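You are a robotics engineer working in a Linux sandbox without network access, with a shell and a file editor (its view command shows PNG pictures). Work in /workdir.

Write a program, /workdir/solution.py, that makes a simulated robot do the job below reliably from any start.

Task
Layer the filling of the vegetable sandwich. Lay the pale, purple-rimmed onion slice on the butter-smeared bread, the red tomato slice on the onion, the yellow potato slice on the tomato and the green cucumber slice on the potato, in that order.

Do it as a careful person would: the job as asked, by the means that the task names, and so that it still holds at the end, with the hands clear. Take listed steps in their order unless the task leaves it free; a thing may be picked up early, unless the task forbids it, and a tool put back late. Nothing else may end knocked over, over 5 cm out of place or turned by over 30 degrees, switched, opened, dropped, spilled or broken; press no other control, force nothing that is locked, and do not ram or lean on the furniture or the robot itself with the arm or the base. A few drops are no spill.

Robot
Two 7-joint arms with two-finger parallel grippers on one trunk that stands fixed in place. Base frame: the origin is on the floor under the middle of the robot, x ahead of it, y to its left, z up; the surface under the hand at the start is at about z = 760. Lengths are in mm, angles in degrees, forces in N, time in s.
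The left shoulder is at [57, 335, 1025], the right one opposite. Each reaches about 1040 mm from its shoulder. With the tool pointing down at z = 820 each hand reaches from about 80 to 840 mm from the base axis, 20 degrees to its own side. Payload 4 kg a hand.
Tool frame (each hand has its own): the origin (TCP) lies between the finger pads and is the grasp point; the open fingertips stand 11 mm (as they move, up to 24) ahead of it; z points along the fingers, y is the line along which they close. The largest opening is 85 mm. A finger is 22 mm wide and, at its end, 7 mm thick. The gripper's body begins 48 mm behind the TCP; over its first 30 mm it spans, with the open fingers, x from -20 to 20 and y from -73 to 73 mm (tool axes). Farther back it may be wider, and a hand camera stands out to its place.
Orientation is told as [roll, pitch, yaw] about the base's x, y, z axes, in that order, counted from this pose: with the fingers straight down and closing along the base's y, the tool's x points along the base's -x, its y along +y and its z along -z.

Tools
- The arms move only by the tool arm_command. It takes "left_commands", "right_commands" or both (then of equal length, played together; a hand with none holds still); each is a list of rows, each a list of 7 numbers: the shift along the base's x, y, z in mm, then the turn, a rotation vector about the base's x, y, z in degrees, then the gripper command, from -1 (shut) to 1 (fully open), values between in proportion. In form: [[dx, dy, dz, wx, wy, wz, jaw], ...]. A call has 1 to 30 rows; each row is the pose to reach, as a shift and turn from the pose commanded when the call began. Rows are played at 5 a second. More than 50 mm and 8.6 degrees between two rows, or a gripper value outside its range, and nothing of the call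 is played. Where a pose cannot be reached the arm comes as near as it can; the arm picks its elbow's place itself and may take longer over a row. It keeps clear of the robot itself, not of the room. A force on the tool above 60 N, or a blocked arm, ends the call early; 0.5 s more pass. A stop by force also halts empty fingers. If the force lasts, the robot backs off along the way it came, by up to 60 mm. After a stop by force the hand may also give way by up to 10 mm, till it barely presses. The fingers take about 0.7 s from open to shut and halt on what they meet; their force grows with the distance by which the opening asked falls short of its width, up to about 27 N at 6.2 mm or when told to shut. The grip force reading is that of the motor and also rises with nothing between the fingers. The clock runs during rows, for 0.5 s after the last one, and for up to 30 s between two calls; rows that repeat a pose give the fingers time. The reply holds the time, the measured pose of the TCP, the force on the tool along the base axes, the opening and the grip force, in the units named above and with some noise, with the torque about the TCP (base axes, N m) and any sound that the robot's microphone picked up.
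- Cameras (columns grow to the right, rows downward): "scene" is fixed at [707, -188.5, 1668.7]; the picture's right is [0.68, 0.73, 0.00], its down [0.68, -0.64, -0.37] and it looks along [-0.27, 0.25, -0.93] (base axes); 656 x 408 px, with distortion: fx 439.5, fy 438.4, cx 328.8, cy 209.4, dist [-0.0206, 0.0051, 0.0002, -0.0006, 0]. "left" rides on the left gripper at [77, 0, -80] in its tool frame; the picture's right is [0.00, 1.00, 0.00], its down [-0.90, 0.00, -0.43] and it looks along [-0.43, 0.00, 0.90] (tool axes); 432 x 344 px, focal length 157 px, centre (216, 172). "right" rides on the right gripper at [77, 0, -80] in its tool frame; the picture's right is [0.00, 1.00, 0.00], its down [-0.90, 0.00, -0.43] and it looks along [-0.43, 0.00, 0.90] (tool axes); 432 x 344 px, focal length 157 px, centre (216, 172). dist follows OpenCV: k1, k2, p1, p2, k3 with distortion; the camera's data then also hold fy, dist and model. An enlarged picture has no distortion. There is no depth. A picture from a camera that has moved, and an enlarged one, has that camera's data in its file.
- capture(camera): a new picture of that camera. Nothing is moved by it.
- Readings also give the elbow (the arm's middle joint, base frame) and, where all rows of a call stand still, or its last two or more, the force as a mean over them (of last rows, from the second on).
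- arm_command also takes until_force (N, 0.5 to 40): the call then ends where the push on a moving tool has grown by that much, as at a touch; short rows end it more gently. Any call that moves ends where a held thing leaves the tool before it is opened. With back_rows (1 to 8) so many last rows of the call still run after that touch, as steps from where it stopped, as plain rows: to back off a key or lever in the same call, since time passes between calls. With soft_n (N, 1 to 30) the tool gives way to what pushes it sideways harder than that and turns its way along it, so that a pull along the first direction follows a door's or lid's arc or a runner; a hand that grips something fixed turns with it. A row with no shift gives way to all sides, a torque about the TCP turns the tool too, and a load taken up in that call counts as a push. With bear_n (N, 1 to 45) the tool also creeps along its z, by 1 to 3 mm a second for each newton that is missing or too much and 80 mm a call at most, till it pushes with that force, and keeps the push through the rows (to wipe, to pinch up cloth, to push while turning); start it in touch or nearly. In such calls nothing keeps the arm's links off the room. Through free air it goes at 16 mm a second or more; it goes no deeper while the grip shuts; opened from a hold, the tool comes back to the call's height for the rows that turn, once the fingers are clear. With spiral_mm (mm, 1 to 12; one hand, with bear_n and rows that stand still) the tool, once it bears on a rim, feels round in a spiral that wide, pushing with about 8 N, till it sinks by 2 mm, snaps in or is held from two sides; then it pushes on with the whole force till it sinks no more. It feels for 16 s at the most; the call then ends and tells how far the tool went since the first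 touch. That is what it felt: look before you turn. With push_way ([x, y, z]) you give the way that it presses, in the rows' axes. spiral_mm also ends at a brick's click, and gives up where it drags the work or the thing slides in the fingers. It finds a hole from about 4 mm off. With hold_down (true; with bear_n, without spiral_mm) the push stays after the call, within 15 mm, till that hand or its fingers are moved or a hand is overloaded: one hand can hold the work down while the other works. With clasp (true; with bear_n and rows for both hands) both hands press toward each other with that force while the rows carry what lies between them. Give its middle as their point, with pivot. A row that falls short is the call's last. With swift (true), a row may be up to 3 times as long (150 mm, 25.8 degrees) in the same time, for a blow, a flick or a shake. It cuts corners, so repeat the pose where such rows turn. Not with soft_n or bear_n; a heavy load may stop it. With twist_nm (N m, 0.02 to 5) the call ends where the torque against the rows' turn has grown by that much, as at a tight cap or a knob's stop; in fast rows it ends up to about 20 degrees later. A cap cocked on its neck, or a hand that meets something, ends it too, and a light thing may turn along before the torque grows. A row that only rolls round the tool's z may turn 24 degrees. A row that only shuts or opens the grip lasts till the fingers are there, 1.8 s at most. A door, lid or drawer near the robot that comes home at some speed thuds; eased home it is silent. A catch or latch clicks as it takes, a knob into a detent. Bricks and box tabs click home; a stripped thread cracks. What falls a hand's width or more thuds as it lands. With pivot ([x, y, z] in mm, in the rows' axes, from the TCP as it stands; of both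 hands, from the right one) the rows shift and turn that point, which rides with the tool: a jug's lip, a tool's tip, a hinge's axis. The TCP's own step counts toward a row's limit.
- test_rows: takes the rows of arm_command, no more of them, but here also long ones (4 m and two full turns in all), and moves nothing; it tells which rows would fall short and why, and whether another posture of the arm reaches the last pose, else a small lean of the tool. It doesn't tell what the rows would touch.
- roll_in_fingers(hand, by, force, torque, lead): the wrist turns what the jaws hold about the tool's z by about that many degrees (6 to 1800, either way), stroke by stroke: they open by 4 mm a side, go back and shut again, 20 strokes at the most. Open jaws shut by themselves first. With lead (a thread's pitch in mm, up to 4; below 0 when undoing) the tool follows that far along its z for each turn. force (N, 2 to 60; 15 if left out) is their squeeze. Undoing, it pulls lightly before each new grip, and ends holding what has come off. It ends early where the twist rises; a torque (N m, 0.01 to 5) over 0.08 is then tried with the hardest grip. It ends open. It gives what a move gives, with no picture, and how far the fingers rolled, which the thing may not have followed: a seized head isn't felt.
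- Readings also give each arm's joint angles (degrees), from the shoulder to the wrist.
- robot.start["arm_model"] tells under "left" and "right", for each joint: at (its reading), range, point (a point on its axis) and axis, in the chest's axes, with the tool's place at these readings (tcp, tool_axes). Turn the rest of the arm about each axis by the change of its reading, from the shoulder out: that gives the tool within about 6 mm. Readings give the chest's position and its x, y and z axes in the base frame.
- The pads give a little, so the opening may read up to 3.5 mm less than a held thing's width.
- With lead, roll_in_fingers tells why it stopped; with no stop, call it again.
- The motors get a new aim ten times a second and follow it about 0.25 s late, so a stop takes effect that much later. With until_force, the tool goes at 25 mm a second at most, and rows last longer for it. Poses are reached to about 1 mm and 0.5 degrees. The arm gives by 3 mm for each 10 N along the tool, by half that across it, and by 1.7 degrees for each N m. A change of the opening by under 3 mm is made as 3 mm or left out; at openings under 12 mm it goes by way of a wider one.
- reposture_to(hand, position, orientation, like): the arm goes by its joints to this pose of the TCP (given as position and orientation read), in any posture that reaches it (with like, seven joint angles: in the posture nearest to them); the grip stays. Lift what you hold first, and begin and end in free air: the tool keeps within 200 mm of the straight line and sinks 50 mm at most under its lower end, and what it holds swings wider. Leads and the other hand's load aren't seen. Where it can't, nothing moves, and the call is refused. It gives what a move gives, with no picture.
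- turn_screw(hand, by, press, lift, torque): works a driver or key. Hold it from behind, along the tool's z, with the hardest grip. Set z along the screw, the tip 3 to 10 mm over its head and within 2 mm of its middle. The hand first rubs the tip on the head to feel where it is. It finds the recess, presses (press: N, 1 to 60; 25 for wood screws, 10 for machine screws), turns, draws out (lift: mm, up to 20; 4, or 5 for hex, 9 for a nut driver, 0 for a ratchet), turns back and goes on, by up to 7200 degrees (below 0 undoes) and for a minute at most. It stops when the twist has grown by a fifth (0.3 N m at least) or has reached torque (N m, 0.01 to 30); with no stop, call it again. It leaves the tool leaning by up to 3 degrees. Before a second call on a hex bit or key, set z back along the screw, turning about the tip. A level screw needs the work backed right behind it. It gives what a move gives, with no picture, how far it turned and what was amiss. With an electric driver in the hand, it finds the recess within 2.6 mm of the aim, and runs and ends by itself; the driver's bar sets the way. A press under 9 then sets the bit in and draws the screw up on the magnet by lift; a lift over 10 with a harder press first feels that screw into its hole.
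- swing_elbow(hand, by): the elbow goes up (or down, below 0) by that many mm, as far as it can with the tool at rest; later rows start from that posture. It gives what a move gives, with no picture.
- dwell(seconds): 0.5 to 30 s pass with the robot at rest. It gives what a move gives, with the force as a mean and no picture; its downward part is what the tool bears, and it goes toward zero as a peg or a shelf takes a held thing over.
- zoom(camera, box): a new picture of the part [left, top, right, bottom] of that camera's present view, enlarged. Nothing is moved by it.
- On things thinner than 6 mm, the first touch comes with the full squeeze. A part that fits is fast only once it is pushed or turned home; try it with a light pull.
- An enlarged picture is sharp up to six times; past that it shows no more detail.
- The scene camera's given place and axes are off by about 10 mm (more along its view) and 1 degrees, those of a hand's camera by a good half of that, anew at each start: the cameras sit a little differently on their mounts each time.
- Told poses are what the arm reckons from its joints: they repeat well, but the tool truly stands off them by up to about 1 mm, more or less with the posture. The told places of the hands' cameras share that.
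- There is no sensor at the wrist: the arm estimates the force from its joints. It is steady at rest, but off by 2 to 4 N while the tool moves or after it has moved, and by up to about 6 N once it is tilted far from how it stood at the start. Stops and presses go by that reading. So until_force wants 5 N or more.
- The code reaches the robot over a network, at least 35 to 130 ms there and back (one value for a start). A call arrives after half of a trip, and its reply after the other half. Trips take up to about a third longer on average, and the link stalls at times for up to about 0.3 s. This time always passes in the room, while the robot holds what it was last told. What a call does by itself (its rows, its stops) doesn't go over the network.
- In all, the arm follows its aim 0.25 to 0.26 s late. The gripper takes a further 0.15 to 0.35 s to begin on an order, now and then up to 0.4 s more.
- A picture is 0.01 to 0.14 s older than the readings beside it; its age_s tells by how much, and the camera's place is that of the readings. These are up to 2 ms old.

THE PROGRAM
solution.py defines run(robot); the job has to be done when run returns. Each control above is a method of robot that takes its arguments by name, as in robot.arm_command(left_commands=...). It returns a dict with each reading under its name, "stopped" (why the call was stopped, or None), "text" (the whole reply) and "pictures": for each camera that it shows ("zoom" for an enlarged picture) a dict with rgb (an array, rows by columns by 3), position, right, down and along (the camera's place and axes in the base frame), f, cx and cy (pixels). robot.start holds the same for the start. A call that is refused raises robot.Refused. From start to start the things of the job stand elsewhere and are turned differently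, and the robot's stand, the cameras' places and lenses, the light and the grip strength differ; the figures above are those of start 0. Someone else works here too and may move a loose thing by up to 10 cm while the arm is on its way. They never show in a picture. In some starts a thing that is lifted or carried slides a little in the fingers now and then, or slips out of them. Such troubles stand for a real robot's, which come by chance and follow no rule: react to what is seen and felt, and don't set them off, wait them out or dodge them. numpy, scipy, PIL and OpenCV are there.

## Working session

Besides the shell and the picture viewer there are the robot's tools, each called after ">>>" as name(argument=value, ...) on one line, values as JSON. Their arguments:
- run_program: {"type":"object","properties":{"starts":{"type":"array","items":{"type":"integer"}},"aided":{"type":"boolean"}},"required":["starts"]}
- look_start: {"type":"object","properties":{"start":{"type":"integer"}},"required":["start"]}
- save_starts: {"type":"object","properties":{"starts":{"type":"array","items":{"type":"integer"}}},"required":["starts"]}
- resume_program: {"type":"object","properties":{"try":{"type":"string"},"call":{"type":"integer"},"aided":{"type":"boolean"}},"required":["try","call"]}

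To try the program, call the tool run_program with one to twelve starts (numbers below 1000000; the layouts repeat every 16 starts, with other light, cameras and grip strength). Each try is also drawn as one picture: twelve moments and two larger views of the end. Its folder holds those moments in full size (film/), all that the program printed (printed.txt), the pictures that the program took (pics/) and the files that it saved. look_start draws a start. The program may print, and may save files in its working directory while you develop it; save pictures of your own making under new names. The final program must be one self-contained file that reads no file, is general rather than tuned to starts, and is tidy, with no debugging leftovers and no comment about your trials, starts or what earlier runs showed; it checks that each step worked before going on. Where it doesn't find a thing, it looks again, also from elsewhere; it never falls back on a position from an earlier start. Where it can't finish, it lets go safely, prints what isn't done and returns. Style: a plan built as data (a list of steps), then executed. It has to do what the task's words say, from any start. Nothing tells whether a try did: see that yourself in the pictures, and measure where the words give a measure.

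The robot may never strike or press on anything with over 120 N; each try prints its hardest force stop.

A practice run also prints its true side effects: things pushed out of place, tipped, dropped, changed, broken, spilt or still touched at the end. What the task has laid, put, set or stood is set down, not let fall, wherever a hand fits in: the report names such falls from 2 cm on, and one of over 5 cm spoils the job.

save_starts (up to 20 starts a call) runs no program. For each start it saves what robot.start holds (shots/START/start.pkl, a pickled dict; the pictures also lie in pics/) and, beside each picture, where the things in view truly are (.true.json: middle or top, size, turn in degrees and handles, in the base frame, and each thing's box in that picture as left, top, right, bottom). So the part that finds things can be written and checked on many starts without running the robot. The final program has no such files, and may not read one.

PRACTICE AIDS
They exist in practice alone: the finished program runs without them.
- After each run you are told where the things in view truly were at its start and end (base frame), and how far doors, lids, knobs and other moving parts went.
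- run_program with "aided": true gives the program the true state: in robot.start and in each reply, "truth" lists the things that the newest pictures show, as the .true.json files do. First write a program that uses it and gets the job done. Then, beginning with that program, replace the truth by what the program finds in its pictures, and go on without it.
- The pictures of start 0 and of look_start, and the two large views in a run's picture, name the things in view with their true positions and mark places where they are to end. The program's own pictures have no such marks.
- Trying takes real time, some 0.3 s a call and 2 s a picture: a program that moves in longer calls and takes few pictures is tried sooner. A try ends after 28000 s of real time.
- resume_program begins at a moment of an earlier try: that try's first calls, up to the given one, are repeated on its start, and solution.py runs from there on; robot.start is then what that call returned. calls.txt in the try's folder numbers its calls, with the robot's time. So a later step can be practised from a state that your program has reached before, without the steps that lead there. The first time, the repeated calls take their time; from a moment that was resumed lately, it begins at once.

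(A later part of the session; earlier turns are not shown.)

>>> run_program(starts=[408,409,410,411,412,413,414,415])

```text
start 408: the program ran to its end; ended at 468 s after 303 calls; force stops 0; side effects: none; picture: runs/028_start408/film.png
truly, at the start (base frame, mm): onion slice middle [810.0, -53.0, 764.0], turned 111.0 degrees; butter-smeared bread slice middle [462.0, -83.0, 786.0]; tomato slice middle [590.0, 156.0, 764.0], turned -96.0 degrees; boiled potato slice middle [583.0, -66.0, 764.0], turned -90.0 degrees; cucumber slice middle [835.0, -126.0, 763.0], turned -13.0 degrees; steel butter spoon middle [453.0, -281.0, 766.0], turned 77.0 degrees; bread slice middle [448.0, -88.0, 773.0]; speckled side plate middle [446.0, -90.0, 769.0], turned -90.0 degrees; steel plate of salad slices middle [490.0, 355.0, 769.0], turned -90.0 degrees; tomato ketchup bottle flip lid middle [825.0, -400.0, 960.0], turned to -0.0 degrees (shut 0.0, open 150.0); tiny steel salt bowl middle [802.0, -305.0, 774.0], turned -90.0 degrees; tomato ketchup bottle middle [825.0, -400.0, 858.0], turned -98.0 degrees; small steel dip bowl middle [838.0, -200.0, 778.0], turned -90.0 degrees; block of soft butter middle [785.0, 211.0, 777.0]; lunch box lid middle [680.0, -573.0, 827.0], turned to -0.0 degrees (shut 0.0, open 105.0); steel butter dish middle [785.0, 210.0, 767.0], turned -90.0 degrees
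truly, at the end (base frame, mm): onion slice middle [461.0, -82.0, 795.0], turned 133.0 degrees; butter-smeared bread slice middle [462.0, -83.0, 786.0]; tomato slice middle [462.0, -84.0, 803.0], turned -113.0 degrees; boiled potato slice middle [461.0, -85.0, 811.0], turned -65.0 degrees; cucumber slice middle [461.0, -85.0, 819.0], turned 114.0 degrees; lunch box lid middle [680.0, -573.0, 827.0], turned to -0.0 degrees (shut 0.0, open 105.0); steel plate of salad slices middle [490.0, 355.0, 769.0], turned -90.0 degrees; steel plate of onion and potato middle [490.0, 610.0, 769.0], turned -90.0 degrees; tomato ketchup bottle flip lid middle [825.0, -400.0, 960.0], turned to -0.0 degrees (shut 0.0, open 150.0); lunch box middle [680.0, -570.0, 782.0], turned -2.0 degrees; steel butter spoon middle [453.0, -281.0, 766.0], turned 77.0 degrees; bread slice middle [762.0, 418.0, 786.0]; bread slice middle [759.0, 420.0, 773.0]; tomato ketchup bottle middle [825.0, -400.0, 858.0], turned -98.0 degrees; plate of spare bread middle [760.0, 420.0, 769.0], turned -50.0 degrees; steel chutney spoon middle [762.0, 571.0, 766.0], turned -6.0 degrees
truly, parts that move: tomato ketchup bottle flip lid turns from 0 (shut) to 150 (open) degrees: -0 at the start, -0 to -0 on the way, -0 at the end; lunch box lid turns from 0 (shut) to 105 (open) degrees: -0 at the start, -0 to -0 on the way, -0 at the end; sandwich press switch turns from -7 (shut) to 7 (open) degrees: -7 at the start, -7 to -7 on the way, -7 at the end; dial turns from 0 (shut) to 355 (open) degrees: 0 at the start, 0 to 0 on the way, 0 at the end; sandwich press lid turns from 0 (shut) to 100 (open) degrees: -0 at the start, -0 to -0 on the way, -0 at the end
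Done: onion, tomato, potato and cucumber lie on the buttered bread in that order.

start 409: the program ran to its end; ended at 473 s after 319 calls; force stops 0; side effects: none; picture: runs/028_start409/film.png
truly, at the start (base frame, mm): onion slice middle [708.0, -264.0, 764.0], turned -35.0 degrees; butter-smeared bread slice middle [462.0, -33.0, 786.0]; tomato slice middle [615.0, 226.0, 764.0], turned 21.0 degrees; boiled potato slice middle [602.0, 80.0, 764.0], turned -98.0 degrees; cucumber slice middle [682.0, 125.0, 763.0], turned 102.0 degrees; steel butter spoon middle [453.0, -231.0, 766.0], turned 77.0 degrees; steel plate of salad slices middle [490.0, 405.0, 769.0], turned -90.0 degrees; bread slice middle [448.0, -38.0, 773.0]; speckled side plate middle [446.0, -41.0, 769.0], turned -90.0 degrees; tomato ketchup bottle flip lid middle [825.0, -350.0, 960.0], turned to -0.0 degrees (shut 0.0, open 150.0); block of soft butter middle [785.0, 261.0, 777.0]; tomato ketchup bottle middle [825.0, -350.0, 858.0], turned -98.0 degrees; steel butter dish middle [785.0, 260.0, 767.0], turned -90.0 degrees; tiny steel salt bowl middle [802.0, -255.0, 774.0], turned -90.0 degrees; lunch box lid middle [680.0, -523.0, 827.0], turned to -0.0 degrees (shut 0.0, open 105.0); bread slice middle [762.0, 468.0, 786.0]
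truly, at the end (base frame, mm): onion slice middle [460.0, -31.0, 795.0], turned -34.0 degrees; butter-smeared bread slice middle [462.0, -33.0, 786.0]; tomato slice middle [461.0, -33.0, 803.0], turned -80.0 degrees; boiled potato slice middle [461.0, -33.0, 812.0], turned -96.0 degrees; cucumber slice middle [463.0, -33.0, 819.0], turned 108.0 degrees; lunch box lid middle [680.0, -523.0, 827.0], turned to -0.0 degrees (shut 0.0, open 105.0); steel plate of salad slices middle [490.0, 405.0, 769.0], turned -90.0 degrees; lunch box middle [680.0, -520.0, 782.0], turned -2.0 degrees; steel plate of onion and potato middle [490.0, 660.0, 769.0], turned -90.0 degrees; tomato ketchup bottle flip lid middle [825.0, -350.0, 960.0], turned to -0.0 degrees (shut 0.0, open 150.0); bread slice middle [762.0, 468.0, 786.0]; bread slice middle [759.0, 470.0, 773.0]; plate of spare bread middle [760.0, 470.0, 769.0], turned -50.0 degrees; sandwich press lid middle [557.0, -795.0, 853.0], turned to -0.0 degrees (shut 0.0, open 100.0); tomato ketchup bottle middle [825.0, -350.0, 858.0], turned -98.0 degrees; steel butter spoon middle [453.0, -231.0, 766.0], turned 77.0 degrees
truly, parts that move: tomato ketchup bottle flip lid turns from 0 (shut) to 150 (open) degrees: -0 at the start, -0 to -0 on the way, -0 at the end; lunch box lid turns from 0 (shut) to 105 (open) degrees: -0 at the start, -0 to -0 on the way, -0 at the end; sandwich press lid turns from 0 (shut) to 100 (open) degrees: -0 at the start, -0 to -0 on the way, -0 at the end; dial turns from 0 (shut) to 355 (open) degrees: 0 at the start, 0 to 0 on the way, 0 at the end
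Done: onion, tomato, potato and cucumber lie on the buttered bread in that order.

start 410: the program ran to its end; ended at 438 s after 306 calls; force stops 0; side effects: none; picture: runs/028_start410/film.png
truly, at the start (base frame, mm): onion slice middle [671.0, -221.0, 764.0], turned 104.0 degrees; butter-smeared bread slice middle [462.0, -83.0, 786.0]; tomato slice middle [372.0, 65.0, 764.0], turned 80.0 degrees; boiled potato slice middle [463.0, 128.0, 764.0], turned 36.0 degrees; cucumber slice middle [595.0, 17.0, 763.0], turned 108.0 degrees; steel butter spoon middle [453.0, -281.0, 766.0], turned 77.0 degrees; steel plate of salad slices middle [490.0, 355.0, 769.0], turned -90.0 degrees; bread slice middle [448.0, -88.0, 773.0]; speckled side plate middle [446.0, -91.0, 769.0], turned -90.0 degrees; block of soft butter middle [785.0, 211.0, 777.0]; steel butter dish middle [785.0, 210.0, 767.0], turned -90.0 degrees; steel bowl of green chutney middle [828.0, 50.0, 782.0], turned -90.0 degrees; lunch box lid middle [680.0, -573.0, 827.0], turned to -0.0 degrees (shut 0.0, open 105.0); tomato ketchup bottle middle [825.0, -400.0, 858.0], turned -98.0 degrees; tiny steel salt bowl middle [802.0, -305.0, 774.0], turned -90.0 degrees; bread slice middle [762.0, 418.0, 786.0]
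truly, at the end (base frame, mm): onion slice middle [461.0, -82.0, 795.0], turned 155.0 degrees; butter-smeared bread slice middle [462.0, -83.0, 786.0]; tomato slice middle [459.0, -81.0, 803.0], turned 140.0 degrees; boiled potato slice middle [460.0, -82.0, 812.0], turned -11.0 degrees; cucumber slice middle [461.0, -84.0, 819.0], turned 102.0 degrees; lunch box lid middle [680.0, -573.0, 827.0], turned to -0.0 degrees (shut 0.0, open 105.0); steel plate of salad slices middle [490.0, 355.0, 769.0], turned -90.0 degrees; steel plate of onion and potato middle [490.0, 610.0, 769.0], turned -90.0 degrees; lunch box middle [680.0, -570.0, 782.0], turned -2.0 degrees; steel butter spoon middle [453.0, -281.0, 766.0], turned 77.0 degrees; tomato ketchup bottle middle [825.0, -400.0, 858.0], turned -98.0 degrees; dial middle [840.0, -530.0, 808.0], turned to 0.0 degrees (shut 0.0, open 355.0); sandwich press lid middle [557.0, -845.0, 853.0], turned to -0.0 degrees (shut 0.0, open 100.0); kitchen timer middle [840.0, -530.0, 777.0], turned -90.0 degrees; tiny steel salt bowl middle [802.0, -305.0, 774.0], turned -90.0 degrees; sandwich press middle [534.0, -845.0, 794.0], turned 90.0 degrees
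truly, parts that move: lunch box lid turns from 0 (shut) to 105 (open) degrees: -0 at the start, -0 to -0 on the way, -0 at the end; sandwich press lid turns from 0 (shut) to 100 (open) degrees: -0 at the start, -0 to -0 on the way, -0 at the end; dial turns from 0 (shut) to 355 (open) degrees: 0 at the start, 0 to 0 on the way, 0 at the end; tomato ketchup bottle flip lid turns from 0 (shut) to 150 (open) degrees: -0 at the start, -0 to -0 on the way, -0 at the end
Done: onion, tomato, potato and cucumber lie on the buttered bread in that order.

start 411: the program ran to its end; ended at 442 s after 305 calls; force stops 0; side effects: none; picture: runs/028_start411/film.png
truly, at the start (base frame, mm): onion slice middle [665.0, -295.0, 764.0], turned 111.0 degrees; butter-smeared bread slice middle [462.0, -83.0, 786.0]; tomato slice middle [580.0, 42.0, 764.0], turned -21.0 degrees; boiled potato slice middle [597.0, -58.0, 764.0], turned -27.0 degrees; cucumber slice middle [762.0, -196.0, 763.0], turned 22.0 degrees; steel plate of salad slices middle [490.0, 355.0, 769.0], turned -90.0 degrees; steel butter spoon middle [453.0, -281.0, 766.0], turned 77.0 degrees; bread slice middle [448.0, -88.0, 773.0]; speckled side plate middle [446.0, -90.0, 769.0], turned -90.0 degrees; block of soft butter middle [785.0, 211.0, 777.0]; steel butter dish middle [785.0, 210.0, 767.0], turned -90.0 degrees; tomato ketchup bottle flip lid middle [825.0, -400.0, 960.0], turned to -0.0 degrees (shut 0.0, open 150.0); steel bowl of green chutney middle [828.0, 50.0, 782.0], turned -90.0 degrees; tomato ketchup bottle middle [825.0, -400.0, 858.0], turned -98.0 degrees; lunch box lid middle [680.0, -573.0, 827.0], turned to -0.0 degrees (shut 0.0, open 105.0);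 bread slice middle [762.0, 418.0, 786.0]
truly, at the end (base frame, mm): onion slice middle [460.0, -82.0, 795.0], turned -171.0 degrees; butter-smeared bread slice middle [462.0, -83.0, 786.0]; tomato slice middle [461.0, -84.0, 803.0], turned -89.0 degrees; boiled potato slice middle [460.0, -84.0, 812.0], turned -23.0 degrees; cucumber slice middle [461.0, -83.0, 819.0], turned 45.0 degrees; lunch box lid middle [680.0, -573.0, 827.0], turned to -0.0 degrees (shut 0.0, open 105.0); steel plate of salad slices middle [490.0, 355.0, 769.0], turned -90.0 degrees; steel plate of onion and potato middle [490.0, 610.0, 769.0], turned -90.0 degrees; tomato ketchup bottle flip lid middle [825.0, -400.0, 960.0], turned to -0.0 degrees (shut 0.0, open 150.0); lunch box middle [680.0, -570.0, 782.0], turned -2.0 degrees; steel butter spoon middle [453.0, -281.0, 766.0], turned 77.0 degrees; tomato ketchup bottle middle [825.0, -400.0, 858.0], turned -98.0 degrees; plate of spare bread middle [760.0, 420.0, 769.0], turned -50.0 degrees; dial middle [840.0, -530.0, 808.0], turned to 0.0 degrees (shut 0.0, open 355.0); sandwich press lid middle [557.0, -845.0, 853.0], turned to -0.0 degrees (shut 0.0, open 100.0); kitchen timer middle [840.0, -530.0, 777.0], turned -90.0 degrees
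truly, parts that move: tomato ketchup bottle flip lid turns from 0 (shut) to 150 (open) degrees: -0 at the start, -0 to -0 on the way, -0 at the end; lunch box lid turns from 0 (shut) to 105 (open) degrees: -0 at the start, -0 to -0 on the way, -0 at the end; dial turns from 0 (shut) to 355 (open) degrees: 0 at the start, 0 to 0 on the way, 0 at the end; sandwich press lid turns from 0 (shut) to 100 (open) degrees: -0 at the start, -0 to -0 on the way, -0 at the end
Done: onion, tomato, potato and cucumber lie on the buttered bread in that order.

start 412: the program ran to its end; ended at 478 s after 325 calls; force stops 0; side effects: none; picture: runs/028_start412/film.png
truly, at the start (base frame, mm): onion slice middle [804.0, 7.0, 764.0], turned -1.0 degrees; butter-smeared bread slice middle [462.0, -33.0, 786.0]; tomato slice middle [382.0, 165.0, 764.0], turned -25.0 degrees; boiled potato slice middle [571.0, 102.0, 764.0], turned -164.0 degrees; cucumber slice middle [461.0, 146.0, 763.0], turned 96.0 degrees; steel butter spoon middle [453.0, -231.0, 766.0], turned 77.0 degrees; steel plate of salad slices middle [490.0, 405.0, 769.0], turned -90.0 degrees; bread slice middle [448.0, -38.0, 773.0]; speckled side plate middle [446.0, -41.0, 769.0], turned -90.0 degrees; tomato ketchup bottle flip lid middle [825.0, -350.0, 960.0], turned to -0.0 degrees (shut 0.0, open 150.0); tiny steel salt bowl middle [802.0, -255.0, 774.0], turned -90.0 degrees; small steel dip bowl middle [838.0, -150.0, 778.0], turned -90.0 degrees; tomato ketchup bottle middle [825.0, -350.0, 858.0], turned -98.0 degrees; block of soft butter middle [785.0, 261.0, 777.0]; steel butter dish middle [785.0, 260.0, 767.0], turned -90.0 degrees; bread slice middle [762.0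, 468.0, 786.0]
truly, at the end (base frame, mm): onion slice middle [460.0, -32.0, 795.0], turned -130.0 degrees; butter-smeared bread slice middle [462.0, -33.0, 786.0]; tomato slice middle [461.0, -35.0, 803.0], turned -90.0 degrees; boiled potato slice middle [462.0, -35.0, 812.0], turned -102.0 degrees; cucumber slice middle [463.0, -36.0, 819.0], turned 109.0 degrees; lunch box lid middle [680.0, -523.0, 827.0], turned to -0.0 degrees (shut 0.0, open 105.0); steel plate of salad slices middle [490.0, 405.0, 769.0], turned -90.0 degrees; lunch box middle [680.0, -520.0, 782.0], turned -2.0 degrees; steel plate of onion and potato middle [490.0, 660.0, 769.0], turned -90.0 degrees; tomato ketchup bottle flip lid middle [825.0, -350.0, 960.0], turned to -0.0 degrees (shut 0.0, open 150.0); bread slice middle [762.0, 468.0, 786.0]; bread slice middle [759.0, 470.0, 773.0]; plate of spare bread middle [760.0, 470.0, 769.0], turned -50.0 degrees; sandwich press lid middle [557.0, -795.0, 853.0], turned to -0.0 degrees (shut 0.0, open 100.0); tomato ketchup bottle middle [825.0, -350.0, 858.0], turned -98.0 degrees; steel butter spoon middle [453.0, -231.0, 766.0], turned 77.0 degrees
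truly, parts that move: tomato ketchup bottle flip lid turns from 0 (shut) to 150 (open) degrees: -0 at the start, -0 to -0 on the way, -0 at the end; lunch box lid turns from 0 (shut) to 105 (open) degrees: -0 at the start, -0 to -0 on the way, -0 at the end; sandwich press lid turns from 0 (shut) to 100 (open) degrees: -0 at the start, -0 to -0 on the way, -0 at the end; dial turns from 0 (shut) to 355 (open) degrees: 0 at the start, 0 to 0 on the way, 0 at the end
Done: onion, tomato, potato and cucumber lie on the buttered bread in that order.

start 413: the program ran to its end; ended at 449 s after 312 calls; force stops 0; side effects: none; picture: runs/028_start413/film.png
truly, at the start (base frame, mm): onion slice middle [742.0, -416.0, 764.0], turned -125.0 degrees; butter-smeared bread slice middle [512.0, -83.0, 786.0]; tomato slice middle [801.0, -55.0, 764.0], turned 154.0 degrees; boiled potato slice middle [705.0, 167.0, 764.0], turned -124.0 degrees; cucumber slice middle [656.0, 6.0, 763.0], turned -93.0 degrees; steel butter spoon middle [503.0, -281.0, 766.0], turned 77.0 degrees; bread slice middle [498.0, -88.0, 773.0]; speckled side plate middle [496.0, -91.0, 769.0], turned -90.0 degrees; tomato ketchup bottle flip lid middle [875.0, -400.0, 960.0], turned to -0.0 degrees (shut 0.0, open 150.0); lunch box lid middle [730.0, -573.0, 827.0], turned to -0.0 degrees (shut 0.0, open 105.0); tomato ketchup bottle middle [875.0, -400.0, 858.0], turned -98.0 degrees; lunch box middle [730.0, -570.0, 782.0], turned -2.0 degrees; steel plate of salad slices middle [540.0, 355.0, 769.0], turned -90.0 degrees; tiny steel salt bowl middle [852.0, -305.0, 774.0], turned -90.0 degrees; small steel dip bowl middle [888.0, -200.0, 778.0], turned -90.0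 degrees
truly, at the end (base frame, mm): onion slice middle [511.0, -82.0, 795.0], turned 162.0 degrees; butter-smeared bread slice middle [512.0, -83.0, 786.0]; tomato slice middle [510.0, -83.0, 803.0], turned -160.0 degrees; boiled potato slice middle [511.0, -83.0, 812.0], turned -152.0 degrees; cucumber slice middle [512.0, -82.0, 819.0], turned -66.0 degrees; steel plate of salad slices middle [540.0, 355.0, 769.0], turned -90.0 degrees; steel plate of onion and potato middle [540.0, 610.0, 769.0], turned -90.0 degrees; lunch box lid middle [730.0, -573.0, 827.0], turned to -0.0 degrees (shut 0.0, open 105.0); steel butter spoon middle [503.0, -281.0, 766.0], turned 77.0 degrees; lunch box middle [730.0, -570.0, 782.0], turned -2.0 degrees; tomato ketchup bottle flip lid middle [875.0, -400.0, 960.0], turned to -0.0 degrees (shut 0.0, open 150.0); bread slice middle [812.0, 418.0, 786.0]; bread slice middle [809.0, 420.0, 773.0]; plate of spare bread middle [810.0, 420.0, 769.0], turned -50.0 degrees; tomato ketchup bottle middle [875.0, -400.0, 858.0], turned -98.0 degrees; sandwich press switch middle [721.0, -735.0, 788.0], turned to -7.0 degrees (shut -7.0, open 7.0)
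truly, parts that move: tomato ketchup bottle flip lid turns from 0 (shut) to 150 (open) degrees: -0 at the start, -0 to -0 on the way, -0 at the end; lunch box lid turns from 0 (shut) to 105 (open) degrees: -0 at the start, -0 to -0 on the way, -0 at the end; sandwich press switch turns from -7 (shut) to 7 (open) degrees: -7 at the start, -7 to -7 on the way, -7 at the end; dial turns from 0 (shut) to 355 (open) degrees: 0 at the start, 0 to 0 on the way, 0 at the end; sandwich press lid turns from 0 (shut) to 100 (open) degrees: -0 at the start, -0 to -0 on the way, -0 at the end
Done: onion, tomato, potato and cucumber lie on the buttered bread in that order.

start 414: the program ran to its end; ended at 446 s after 309 calls; force stops 0; side effects: none; picture: runs/028_start414/film.png
truly, at the start (base frame, mm): onion slice middle [695.0, -332.0, 764.0], turned 149.0 degrees; butter-smeared bread slice middle [462.0, -33.0, 786.0]; tomato slice middle [591.0, 215.0, 764.0], turned 55.0 degrees; boiled potato slice middle [686.0, 92.0, 764.0], turned -69.0 degrees; cucumber slice middle [626.0, -86.0, 763.0], turned 119.0 degrees; steel butter spoon middle [453.0, -231.0, 766.0], turned 77.0 degrees; bread slice middle [448.0, -38.0, 773.0]; speckled side plate middle [446.0, -41.0, 769.0], turned -90.0 degrees; steel plate of salad slices middle [490.0, 405.0, 769.0], turned -90.0 degrees; tomato ketchup bottle flip lid middle [825.0, -350.0, 960.0], turned to -0.0 degrees (shut 0.0, open 150.0); tomato ketchup bottle middle [825.0, -350.0, 858.0], turned -98.0 degrees; tiny steel salt bowl middle [802.0, -255.0, 774.0], turned -90.0 degrees; lunch box lid middle [680.0, -523.0, 827.0], turned to -0.0 degrees (shut 0.0, open 105.0); block of soft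 butter middle [785.0, 261.0, 777.0]; steel butter dish middle [785.0, 260.0, 767.0], turned -90.0 degrees; small steel dip bowl middle [838.0, -150.0, 778.0], turned -90.0 degrees
truly, at the end (base frame, mm): onion slice middle [459.0, -33.0, 795.0], turned 116.0 degrees; butter-smeared bread slice middle [462.0, -33.0, 786.0]; tomato slice middle [459.0, -32.0, 803.0], turned 75.0 degrees; boiled potato slice middle [459.0, -34.0, 811.0], turned -81.0 degrees; cucumber slice middle [460.0, -34.0, 819.0], turned -177.0 degrees; lunch box lid middle [680.0, -523.0, 827.0], turned to -0.0 degrees (shut 0.0, open 105.0); steel plate of salad slices middle [490.0, 405.0, 769.0], turned -90.0 degrees; lunch box middle [680.0, -520.0, 782.0], turned -2.0 degrees; steel plate of onion and potato middle [490.0, 660.0, 769.0], turned -90.0 degrees; tomato ketchup bottle flip lid middle [825.0, -350.0, 960.0], turned to -0.0 degrees (shut 0.0, open 150.0); bread slice middle [762.0, 468.0, 786.0]; sandwich press switch middle [671.0, -685.0, 788.0], turned to -7.0 degrees (shut -7.0, open 7.0); bread slice middle [759.0, 470.0, 773.0]; plate of spare bread middle [760.0, 470.0, 769.0], turned -50.0 degrees; sandwich press lid middle [557.0, -795.0, 853.0], turned to -0.0 degrees (shut 0.0, open 100.0); tomato ketchup bottle middle [825.0, -350.0, 858.0], turned -98.0 degrees
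truly, parts that move: tomato ketchup bottle flip lid turns from 0 (shut) to 150 (open) degrees: -0 at the start, -0 to -0 on the way, -0 at the end; lunch box lid turns from 0 (shut) to 105 (open) degrees: -0 at the start, -0 to -0 on the way, -0 at the end; sandwich press switch turns from -7 (shut) to 7 (open) degrees: -7 at the start, -7 to -7 on the way, -7 at the end; sandwich press lid turns from 0 (shut) to 100 (open) degrees: -0 at the start, -0 to -0 on the way, -0 at the end; dial turns from 0 (shut) to 355 (open) degrees: 0 at the start, 0 to 0 on the way, 0 at the end
Done: onion, tomato, potato and cucumber lie on the buttered bread in that order.

start 415: the program ran to its end; ended at 467 s after 325 calls; force stops 0; side effects: none; picture: runs/028_start415/film.png
truly, at the start (base frame, mm): onion slice middle [709.0, -17.0, 764.0], turned -92.0 degrees; butter-smeared bread slice middle [412.0, 17.0, 786.0]; tomato slice middle [505.0, 283.0, 764.0], turned 113.0 degrees; boiled potato slice middle [535.0, 46.0, 764.0], turned 168.0 degrees; cucumber slice middle [681.0, -152.0, 763.0], turned -137.0 degrees; steel butter spoon middle [403.0, -181.0, 766.0], turned 77.0 degrees; bread slice middle [398.0, 12.0, 773.0]; speckled side plate middle [396.0, 9.0, 769.0], turned -90.0 degrees; tomato ketchup bottle flip lid middle [775.0, -300.0, 960.0], turned to -0.0 degrees (shut 0.0, open 150.0); tiny steel salt bowl middle [752.0, -205.0, 774.0], turned -90.0 degrees; tomato ketchup bottle middle [775.0, -300.0, 858.0], turned -98.0 degrees; small steel dip bowl middle [788.0, -100.0, 778.0], turned -90.0 degrees; steel plate of salad slices middle [440.0, 455.0, 769.0], turned -90.0 degrees; lunch box lid middle [630.0, -473.0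, 827.0], turned to -0.0 degrees (shut 0.0, open 105.0); block of soft butter middle [735.0, 311.0, 777.0]; steel butter dish middle [735.0, 310.0, 767.0], turned -90.0 degrees
truly, at the end (base frame, mm): onion slice middle [410.0, 18.0, 795.0], turned -27.0 degrees; butter-smeared bread slice middle [412.0, 17.0, 786.0]; tomato slice middle [410.0, 19.0, 803.0], turned 138.0 degrees; boiled potato slice middle [410.0, 18.0, 812.0], turned 107.0 degrees; cucumber slice middle [412.0, 19.0, 819.0], turned -69.0 degrees; lunch box lid middle [630.0, -473.0, 827.0], turned to -0.0 degrees (shut 0.0, open 105.0); steel plate of salad slices middle [440.0, 455.0, 769.0], turned -90.0 degrees; tomato ketchup bottle flip lid middle [775.0, -300.0, 960.0], turned to -0.0 degrees (shut 0.0, open 150.0); bread slice middle [712.0, 518.0, 786.0]; sandwich press lid middle [507.0, -745.0, 853.0], turned to -0.0 degrees (shut 0.0, open 100.0); bread slice middle [709.0, 520.0, 773.0]; plate of spare bread middle [710.0, 520.0, 769.0], turned -50.0 degrees; dial middle [790.0, -430.0, 808.0], turned to 0.0 degrees (shut 0.0, open 355.0); sandwich press middle [484.0, -745.0, 794.0], turned 90.0 degrees; tomato ketchup bottle middle [775.0, -300.0, 858.0], turned -98.0 degrees; steel plate of onion and potato middle [440.0, 710.0, 769.0], turned -90.0 degrees
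truly, parts that move: tomato ketchup bottle flip lid turns from 0 (shut) to 150 (open) degrees: -0 at the start, -0 to -0 on the way, -0 at the end; lunch box lid turns from 0 (shut) to 105 (open) degrees: -0 at the start, -0 to -0 on the way, -0 at the end; dial turns from 0 (shut) to 355 (open) degrees: 0 at the start, 0 to 0 on the way, 0 at the end; sandwich press lid turns from 0 (shut) to 100 (open) degrees: -0 at the start, -0 to -0 on the way, -0 at the end; sandwich press switch turns from -7 (shut) to 7 (open) degrees: -7 at the start, -7 to -7 on the way, -7 at the end
Done: onion, tomato, potato and cucumber lie on the buttered bread in that order.
```

View /workdir/runs/027_start407/film.png

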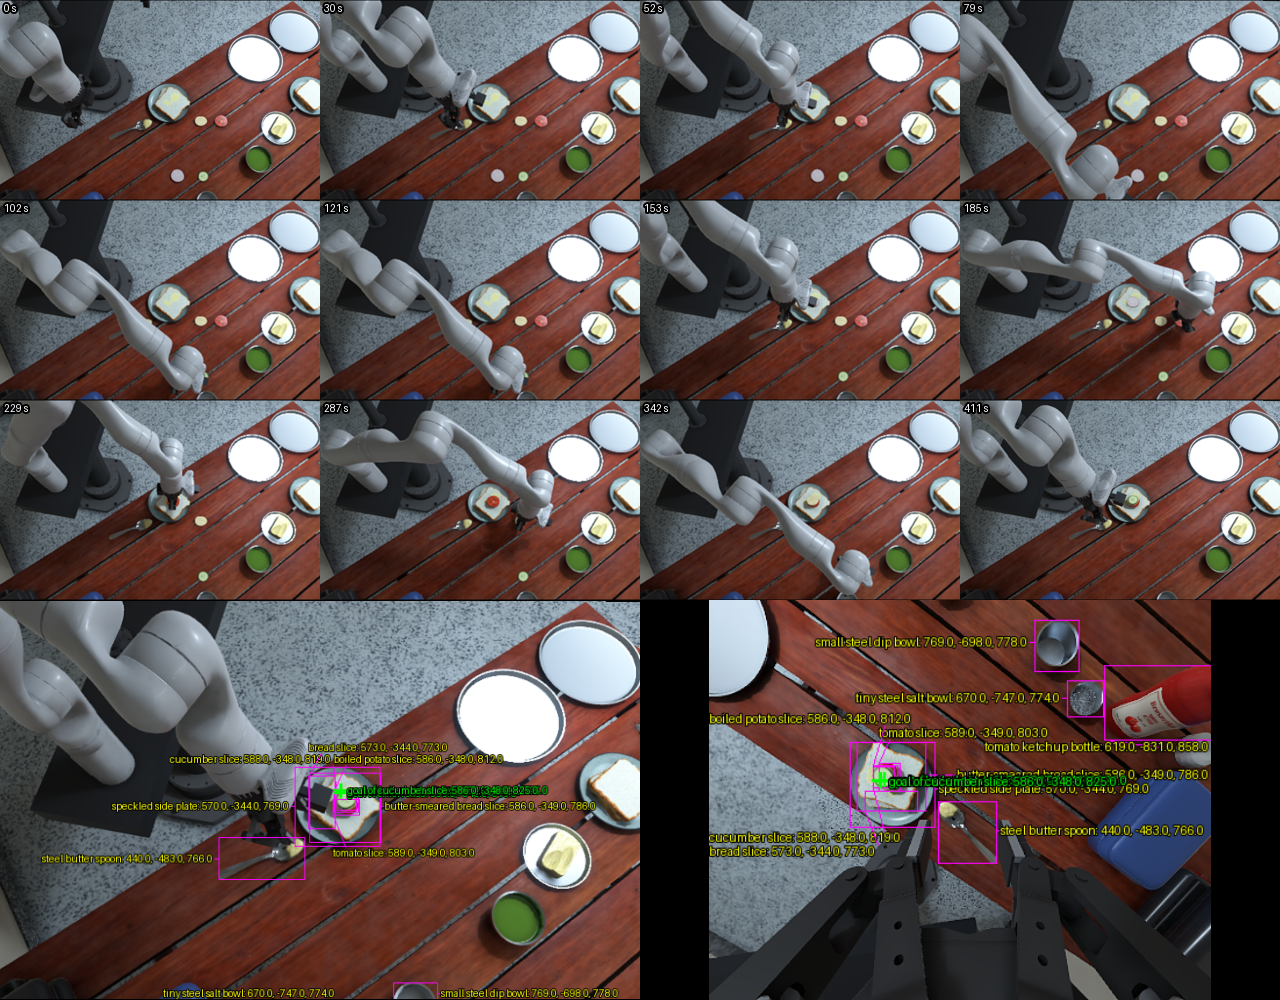

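```bash
cd /workdir && cmp solution.py runs/027_start400/solution.py && cmp solution.py runs/028_start415/solution.py && cat src/*.py | cmp - solution.py && echo identical && grep -c -E "open\(|pickle|truth|_PLANF" solution.py; cat runs/02[78]_*/printed.txt | sort | uniq -c; tail -38 solution.py
```

```text
identical
0
     16 Done: onion, tomato, potato and cucumber lie on the buttered bread in that order.
      1 pick tomato: the tomato is not where it was expected
            self.go_to_station(arm, REST)


PLAN = [
    Step("survey", None),
    Step("check", "bread"),
    *(Step(action, name) for name in LAYERS[1:] for action in ("pick", "lay", "check")),
    Step("withdraw", None),
]


def give_up(job):
    for _ in range(3):
        try:
            job.withdraw()
            break
        except (Trouble, job.robot.Refused) as trouble:
            print(f"withdraw: {trouble}")
    missing = [name for name in LAYERS[1:] if name not in job.stack]
    print("Not done:", ", ".join(f"the {name} is not laid" for name in missing) or "the hands are not at rest")


def run(robot):
    job, tries, index = Job(robot), Counter(), 0
    while index < len(PLAN):
        step = PLAN[index]
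        job.tries = tries[step]
        try:
            getattr(job, step.action)(*filter(None, [step.thing]))
            index += 1
        except (Trouble, robot.Refused) as trouble:
            print(f"{step.action} {step.thing or ''}: {trouble}")
            tries[step] += 1
            if tries[step] == MOST_TRIES:
                give_up(job)
                return
            index = min(index, PLAN.index(getattr(trouble, "redo", None) or step))
    print("Done: onion, tomato, potato and cucumber lie on the buttered bread in that order.")
```

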